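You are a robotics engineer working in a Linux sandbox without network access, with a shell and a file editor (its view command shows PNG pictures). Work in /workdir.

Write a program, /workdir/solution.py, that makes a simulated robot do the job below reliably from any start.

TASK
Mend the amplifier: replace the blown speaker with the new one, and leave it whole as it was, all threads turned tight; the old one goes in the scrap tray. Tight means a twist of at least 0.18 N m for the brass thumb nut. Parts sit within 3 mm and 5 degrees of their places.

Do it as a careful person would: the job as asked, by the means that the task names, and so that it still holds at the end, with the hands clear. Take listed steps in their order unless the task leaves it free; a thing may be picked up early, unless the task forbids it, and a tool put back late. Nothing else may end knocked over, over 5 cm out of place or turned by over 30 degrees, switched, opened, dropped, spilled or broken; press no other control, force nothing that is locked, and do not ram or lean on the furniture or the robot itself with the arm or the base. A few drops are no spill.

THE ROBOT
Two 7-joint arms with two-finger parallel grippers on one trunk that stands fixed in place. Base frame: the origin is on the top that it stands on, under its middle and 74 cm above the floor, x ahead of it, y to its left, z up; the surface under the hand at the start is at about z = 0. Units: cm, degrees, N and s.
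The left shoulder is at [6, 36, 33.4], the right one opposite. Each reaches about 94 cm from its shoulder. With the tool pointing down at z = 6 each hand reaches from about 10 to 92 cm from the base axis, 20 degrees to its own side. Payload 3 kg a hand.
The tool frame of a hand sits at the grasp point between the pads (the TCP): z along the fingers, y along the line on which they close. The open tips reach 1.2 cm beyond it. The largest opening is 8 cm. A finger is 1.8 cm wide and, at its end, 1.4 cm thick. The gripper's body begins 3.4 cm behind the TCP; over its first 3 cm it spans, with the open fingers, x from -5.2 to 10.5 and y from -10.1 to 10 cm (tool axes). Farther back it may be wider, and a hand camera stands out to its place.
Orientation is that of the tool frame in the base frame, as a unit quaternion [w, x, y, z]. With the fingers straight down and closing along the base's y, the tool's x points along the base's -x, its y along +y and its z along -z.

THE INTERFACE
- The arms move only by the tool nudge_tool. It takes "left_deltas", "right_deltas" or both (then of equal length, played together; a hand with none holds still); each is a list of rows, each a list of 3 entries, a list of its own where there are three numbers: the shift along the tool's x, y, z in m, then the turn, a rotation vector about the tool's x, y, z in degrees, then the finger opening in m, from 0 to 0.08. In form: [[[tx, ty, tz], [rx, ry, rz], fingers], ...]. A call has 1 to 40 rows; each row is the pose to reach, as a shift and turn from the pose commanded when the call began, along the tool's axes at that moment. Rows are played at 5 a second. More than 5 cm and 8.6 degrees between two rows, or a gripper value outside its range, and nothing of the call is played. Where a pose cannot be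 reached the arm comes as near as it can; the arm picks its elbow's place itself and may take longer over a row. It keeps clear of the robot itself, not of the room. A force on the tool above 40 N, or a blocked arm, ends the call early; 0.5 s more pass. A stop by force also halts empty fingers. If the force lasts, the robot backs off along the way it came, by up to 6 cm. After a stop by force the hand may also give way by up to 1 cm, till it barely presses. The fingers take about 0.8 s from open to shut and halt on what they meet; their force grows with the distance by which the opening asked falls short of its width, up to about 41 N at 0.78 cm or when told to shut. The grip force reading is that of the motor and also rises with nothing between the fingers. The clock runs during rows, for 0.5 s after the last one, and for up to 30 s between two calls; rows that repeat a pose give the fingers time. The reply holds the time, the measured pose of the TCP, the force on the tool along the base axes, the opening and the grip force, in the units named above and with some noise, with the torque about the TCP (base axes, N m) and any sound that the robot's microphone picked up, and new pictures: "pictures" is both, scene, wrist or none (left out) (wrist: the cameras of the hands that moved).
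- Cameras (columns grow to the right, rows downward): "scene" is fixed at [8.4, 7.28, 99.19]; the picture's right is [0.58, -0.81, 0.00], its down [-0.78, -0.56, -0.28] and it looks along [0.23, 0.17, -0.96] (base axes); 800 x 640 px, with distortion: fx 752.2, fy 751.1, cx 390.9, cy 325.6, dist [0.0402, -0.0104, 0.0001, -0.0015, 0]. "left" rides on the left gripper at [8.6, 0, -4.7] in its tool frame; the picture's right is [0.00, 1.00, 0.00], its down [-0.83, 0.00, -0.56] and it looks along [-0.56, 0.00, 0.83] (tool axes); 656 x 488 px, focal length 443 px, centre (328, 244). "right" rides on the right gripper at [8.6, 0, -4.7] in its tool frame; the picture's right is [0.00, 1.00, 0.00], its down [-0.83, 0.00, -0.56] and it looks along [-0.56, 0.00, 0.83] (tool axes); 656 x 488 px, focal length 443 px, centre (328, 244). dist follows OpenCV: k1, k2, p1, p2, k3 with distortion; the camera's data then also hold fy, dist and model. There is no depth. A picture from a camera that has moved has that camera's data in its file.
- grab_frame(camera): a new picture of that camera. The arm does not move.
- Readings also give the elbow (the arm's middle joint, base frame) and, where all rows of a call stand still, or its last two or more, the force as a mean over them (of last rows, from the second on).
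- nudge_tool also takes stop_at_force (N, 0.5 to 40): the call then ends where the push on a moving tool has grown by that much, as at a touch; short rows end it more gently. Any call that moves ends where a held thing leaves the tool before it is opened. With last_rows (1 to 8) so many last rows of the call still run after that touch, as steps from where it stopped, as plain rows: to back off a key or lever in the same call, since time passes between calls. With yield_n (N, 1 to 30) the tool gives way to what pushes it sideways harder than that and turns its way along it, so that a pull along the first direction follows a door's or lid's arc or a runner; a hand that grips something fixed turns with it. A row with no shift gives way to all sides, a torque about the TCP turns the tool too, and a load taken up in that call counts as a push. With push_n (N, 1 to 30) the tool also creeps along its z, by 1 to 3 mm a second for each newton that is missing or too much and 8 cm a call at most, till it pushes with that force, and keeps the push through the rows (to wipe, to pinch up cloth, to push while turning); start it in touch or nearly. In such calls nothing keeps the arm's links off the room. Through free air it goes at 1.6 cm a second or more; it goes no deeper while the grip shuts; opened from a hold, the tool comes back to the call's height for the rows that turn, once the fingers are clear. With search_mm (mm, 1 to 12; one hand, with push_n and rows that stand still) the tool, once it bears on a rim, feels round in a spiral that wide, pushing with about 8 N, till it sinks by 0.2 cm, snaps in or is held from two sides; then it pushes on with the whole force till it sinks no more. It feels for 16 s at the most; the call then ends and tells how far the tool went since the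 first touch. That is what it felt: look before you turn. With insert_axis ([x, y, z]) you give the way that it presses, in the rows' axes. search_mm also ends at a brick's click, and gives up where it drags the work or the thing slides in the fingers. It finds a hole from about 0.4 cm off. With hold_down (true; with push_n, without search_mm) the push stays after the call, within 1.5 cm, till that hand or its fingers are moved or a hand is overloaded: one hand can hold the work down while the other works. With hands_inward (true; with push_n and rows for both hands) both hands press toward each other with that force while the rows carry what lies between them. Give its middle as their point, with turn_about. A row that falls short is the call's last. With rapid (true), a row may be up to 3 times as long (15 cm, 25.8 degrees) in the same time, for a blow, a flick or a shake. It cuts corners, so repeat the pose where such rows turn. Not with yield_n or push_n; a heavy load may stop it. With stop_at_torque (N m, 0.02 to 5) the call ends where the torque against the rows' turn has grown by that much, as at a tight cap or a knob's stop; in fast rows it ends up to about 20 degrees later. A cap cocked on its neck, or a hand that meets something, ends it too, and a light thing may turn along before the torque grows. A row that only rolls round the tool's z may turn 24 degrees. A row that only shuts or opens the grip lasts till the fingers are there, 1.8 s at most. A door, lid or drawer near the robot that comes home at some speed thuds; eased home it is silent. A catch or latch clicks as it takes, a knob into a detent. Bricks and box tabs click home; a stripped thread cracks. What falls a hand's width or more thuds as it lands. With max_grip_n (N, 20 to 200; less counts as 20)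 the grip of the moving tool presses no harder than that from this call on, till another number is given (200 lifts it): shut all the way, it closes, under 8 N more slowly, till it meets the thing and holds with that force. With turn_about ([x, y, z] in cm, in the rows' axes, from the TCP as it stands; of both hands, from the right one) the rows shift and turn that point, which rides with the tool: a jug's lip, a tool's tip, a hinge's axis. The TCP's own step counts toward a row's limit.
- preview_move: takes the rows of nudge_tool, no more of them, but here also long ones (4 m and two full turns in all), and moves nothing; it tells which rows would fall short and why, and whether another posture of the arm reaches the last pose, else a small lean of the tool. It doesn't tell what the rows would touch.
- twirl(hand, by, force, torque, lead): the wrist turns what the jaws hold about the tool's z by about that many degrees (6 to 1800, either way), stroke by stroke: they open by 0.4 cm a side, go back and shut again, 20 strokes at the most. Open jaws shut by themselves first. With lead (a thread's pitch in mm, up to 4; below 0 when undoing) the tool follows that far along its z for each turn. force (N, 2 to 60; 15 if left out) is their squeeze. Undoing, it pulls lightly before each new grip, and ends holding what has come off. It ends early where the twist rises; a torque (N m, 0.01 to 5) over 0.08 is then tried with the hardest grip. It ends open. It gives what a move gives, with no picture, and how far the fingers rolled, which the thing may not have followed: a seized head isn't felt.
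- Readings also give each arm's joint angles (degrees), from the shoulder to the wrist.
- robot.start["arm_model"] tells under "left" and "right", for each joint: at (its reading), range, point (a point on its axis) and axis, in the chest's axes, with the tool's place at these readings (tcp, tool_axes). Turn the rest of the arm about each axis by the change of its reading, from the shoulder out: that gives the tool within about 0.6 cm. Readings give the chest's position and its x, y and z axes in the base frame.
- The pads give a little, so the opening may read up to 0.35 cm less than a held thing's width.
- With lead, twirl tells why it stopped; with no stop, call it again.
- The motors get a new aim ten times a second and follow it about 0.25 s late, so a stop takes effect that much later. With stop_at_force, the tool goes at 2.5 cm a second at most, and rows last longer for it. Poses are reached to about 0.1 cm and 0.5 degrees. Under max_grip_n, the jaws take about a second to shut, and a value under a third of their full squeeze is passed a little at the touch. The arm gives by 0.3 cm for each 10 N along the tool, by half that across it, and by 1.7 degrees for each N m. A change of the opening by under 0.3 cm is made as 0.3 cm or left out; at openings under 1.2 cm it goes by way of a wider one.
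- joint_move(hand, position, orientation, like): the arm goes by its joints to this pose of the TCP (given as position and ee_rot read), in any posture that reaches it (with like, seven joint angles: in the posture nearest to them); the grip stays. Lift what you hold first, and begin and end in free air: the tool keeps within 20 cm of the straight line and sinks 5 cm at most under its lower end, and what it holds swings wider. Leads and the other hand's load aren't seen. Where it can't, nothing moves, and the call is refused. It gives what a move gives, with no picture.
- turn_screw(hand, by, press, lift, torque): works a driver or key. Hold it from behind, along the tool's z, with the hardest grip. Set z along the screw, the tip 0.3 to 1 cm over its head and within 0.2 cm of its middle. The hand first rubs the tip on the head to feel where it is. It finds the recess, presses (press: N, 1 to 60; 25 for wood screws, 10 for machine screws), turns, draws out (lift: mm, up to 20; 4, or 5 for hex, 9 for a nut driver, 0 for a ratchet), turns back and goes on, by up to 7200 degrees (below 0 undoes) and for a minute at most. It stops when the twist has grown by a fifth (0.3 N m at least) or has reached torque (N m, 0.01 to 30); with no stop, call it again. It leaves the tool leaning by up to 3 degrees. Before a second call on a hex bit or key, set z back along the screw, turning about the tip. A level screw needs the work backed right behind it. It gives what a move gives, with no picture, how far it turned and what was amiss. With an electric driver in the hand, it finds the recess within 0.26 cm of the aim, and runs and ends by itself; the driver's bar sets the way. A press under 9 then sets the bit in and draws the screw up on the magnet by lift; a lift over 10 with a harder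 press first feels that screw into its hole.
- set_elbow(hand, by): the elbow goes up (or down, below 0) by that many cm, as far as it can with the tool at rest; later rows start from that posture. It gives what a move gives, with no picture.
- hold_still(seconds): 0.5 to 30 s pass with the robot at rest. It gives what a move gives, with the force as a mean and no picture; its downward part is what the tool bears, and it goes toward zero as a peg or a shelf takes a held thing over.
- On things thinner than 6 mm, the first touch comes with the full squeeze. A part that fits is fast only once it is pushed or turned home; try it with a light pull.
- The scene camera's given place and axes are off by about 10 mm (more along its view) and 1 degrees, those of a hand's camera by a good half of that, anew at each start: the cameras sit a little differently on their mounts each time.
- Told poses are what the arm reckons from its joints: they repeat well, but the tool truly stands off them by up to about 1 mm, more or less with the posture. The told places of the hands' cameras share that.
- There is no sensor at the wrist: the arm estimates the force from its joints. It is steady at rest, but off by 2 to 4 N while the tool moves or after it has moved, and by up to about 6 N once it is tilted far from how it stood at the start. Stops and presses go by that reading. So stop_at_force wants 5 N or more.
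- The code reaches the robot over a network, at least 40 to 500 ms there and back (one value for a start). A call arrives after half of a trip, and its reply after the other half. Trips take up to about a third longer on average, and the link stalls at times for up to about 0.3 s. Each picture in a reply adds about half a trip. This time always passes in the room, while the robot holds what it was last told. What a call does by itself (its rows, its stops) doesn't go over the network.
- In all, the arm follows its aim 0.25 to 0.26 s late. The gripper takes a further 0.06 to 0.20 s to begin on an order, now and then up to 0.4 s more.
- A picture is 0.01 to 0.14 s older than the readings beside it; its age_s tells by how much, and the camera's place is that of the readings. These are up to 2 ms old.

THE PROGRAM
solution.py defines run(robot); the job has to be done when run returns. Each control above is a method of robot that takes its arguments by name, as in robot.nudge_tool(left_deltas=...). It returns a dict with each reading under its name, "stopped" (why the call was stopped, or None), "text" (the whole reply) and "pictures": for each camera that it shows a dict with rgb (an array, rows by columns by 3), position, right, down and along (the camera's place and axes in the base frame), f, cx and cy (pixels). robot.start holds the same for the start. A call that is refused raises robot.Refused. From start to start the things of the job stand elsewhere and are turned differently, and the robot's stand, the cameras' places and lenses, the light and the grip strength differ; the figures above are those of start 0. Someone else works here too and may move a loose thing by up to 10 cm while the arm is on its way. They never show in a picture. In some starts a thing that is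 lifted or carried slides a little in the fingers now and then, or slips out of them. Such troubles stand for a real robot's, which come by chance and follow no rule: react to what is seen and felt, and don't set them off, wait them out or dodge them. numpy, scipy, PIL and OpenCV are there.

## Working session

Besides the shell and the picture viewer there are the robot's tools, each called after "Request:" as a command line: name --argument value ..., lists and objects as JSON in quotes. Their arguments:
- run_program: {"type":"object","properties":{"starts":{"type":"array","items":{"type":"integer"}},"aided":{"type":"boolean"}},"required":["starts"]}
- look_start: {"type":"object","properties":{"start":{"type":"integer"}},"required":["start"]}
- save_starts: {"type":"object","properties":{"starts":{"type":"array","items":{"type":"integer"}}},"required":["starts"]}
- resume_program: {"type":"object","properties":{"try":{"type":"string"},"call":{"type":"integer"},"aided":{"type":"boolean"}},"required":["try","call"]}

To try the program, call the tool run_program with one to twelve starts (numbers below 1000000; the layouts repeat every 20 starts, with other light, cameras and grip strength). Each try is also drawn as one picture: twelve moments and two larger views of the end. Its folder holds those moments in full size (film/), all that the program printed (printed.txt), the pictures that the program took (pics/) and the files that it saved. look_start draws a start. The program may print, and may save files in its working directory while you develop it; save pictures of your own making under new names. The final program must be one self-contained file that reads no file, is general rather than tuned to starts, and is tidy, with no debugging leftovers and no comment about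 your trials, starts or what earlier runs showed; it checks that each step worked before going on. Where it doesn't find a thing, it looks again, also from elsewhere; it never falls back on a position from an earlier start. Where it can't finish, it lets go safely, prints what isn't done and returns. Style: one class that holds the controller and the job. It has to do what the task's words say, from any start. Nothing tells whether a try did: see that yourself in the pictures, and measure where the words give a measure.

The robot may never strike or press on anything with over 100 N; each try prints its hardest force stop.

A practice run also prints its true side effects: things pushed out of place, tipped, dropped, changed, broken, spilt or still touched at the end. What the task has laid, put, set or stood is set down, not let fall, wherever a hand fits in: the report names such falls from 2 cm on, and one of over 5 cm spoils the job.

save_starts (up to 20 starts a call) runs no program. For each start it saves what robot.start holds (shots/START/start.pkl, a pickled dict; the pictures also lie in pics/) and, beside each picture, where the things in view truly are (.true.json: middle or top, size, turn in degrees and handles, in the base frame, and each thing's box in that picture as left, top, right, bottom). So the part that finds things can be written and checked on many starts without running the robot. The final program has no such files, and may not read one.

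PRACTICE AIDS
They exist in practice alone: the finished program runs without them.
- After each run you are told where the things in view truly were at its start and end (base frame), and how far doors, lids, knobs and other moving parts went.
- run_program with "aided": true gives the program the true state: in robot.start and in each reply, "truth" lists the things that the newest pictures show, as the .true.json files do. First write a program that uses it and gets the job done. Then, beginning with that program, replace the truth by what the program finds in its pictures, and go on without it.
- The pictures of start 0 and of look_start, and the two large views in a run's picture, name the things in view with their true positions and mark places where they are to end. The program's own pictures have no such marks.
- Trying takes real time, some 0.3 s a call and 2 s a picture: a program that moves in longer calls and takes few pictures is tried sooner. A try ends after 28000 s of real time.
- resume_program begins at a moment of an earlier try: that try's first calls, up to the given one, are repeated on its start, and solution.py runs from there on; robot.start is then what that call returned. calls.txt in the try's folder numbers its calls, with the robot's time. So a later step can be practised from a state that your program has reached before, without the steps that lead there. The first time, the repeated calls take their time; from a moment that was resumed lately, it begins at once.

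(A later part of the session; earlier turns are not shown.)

View /workdir/out/end147.jpg

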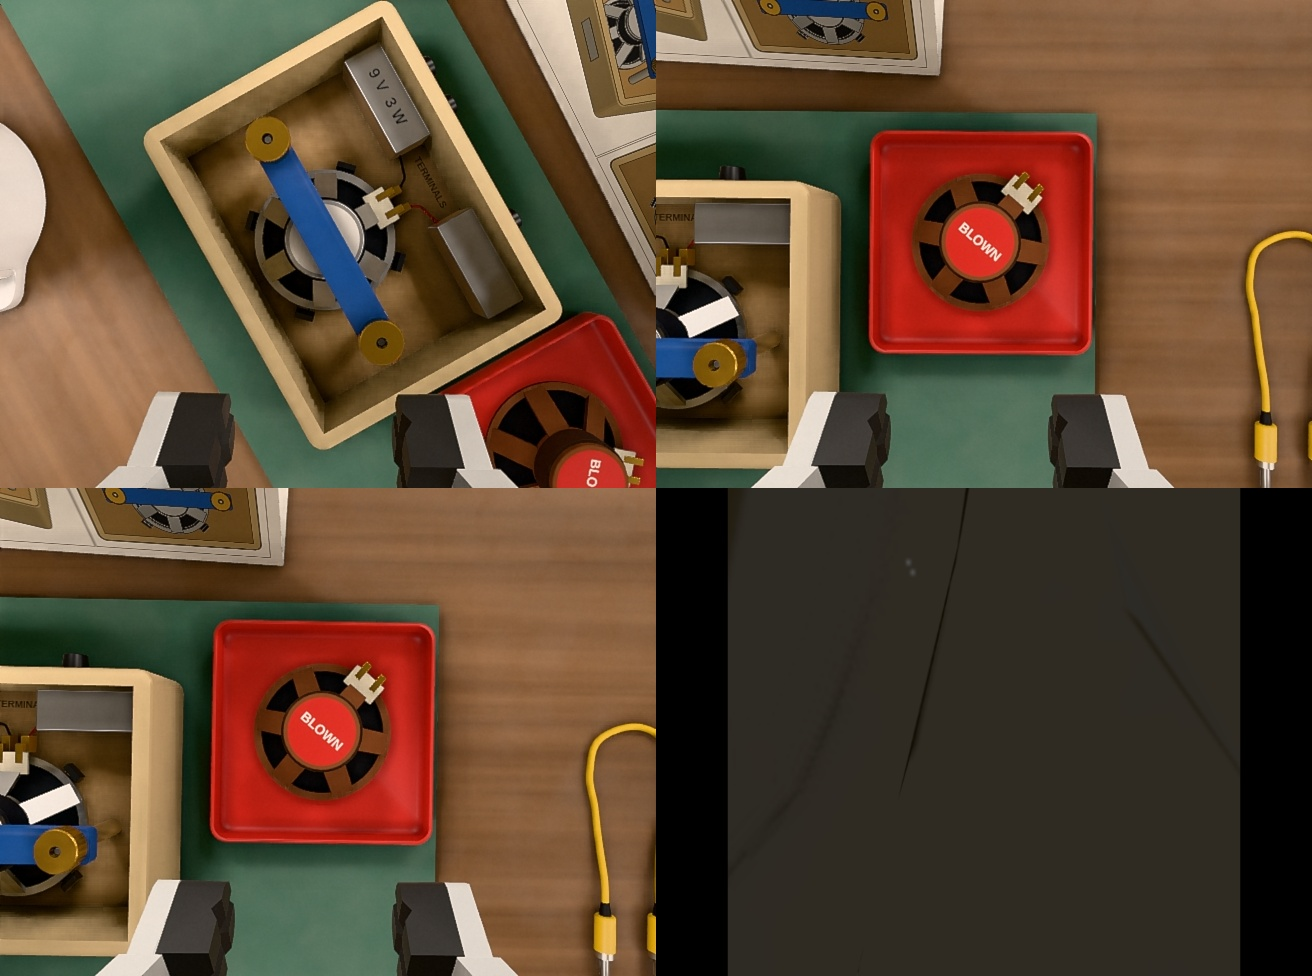

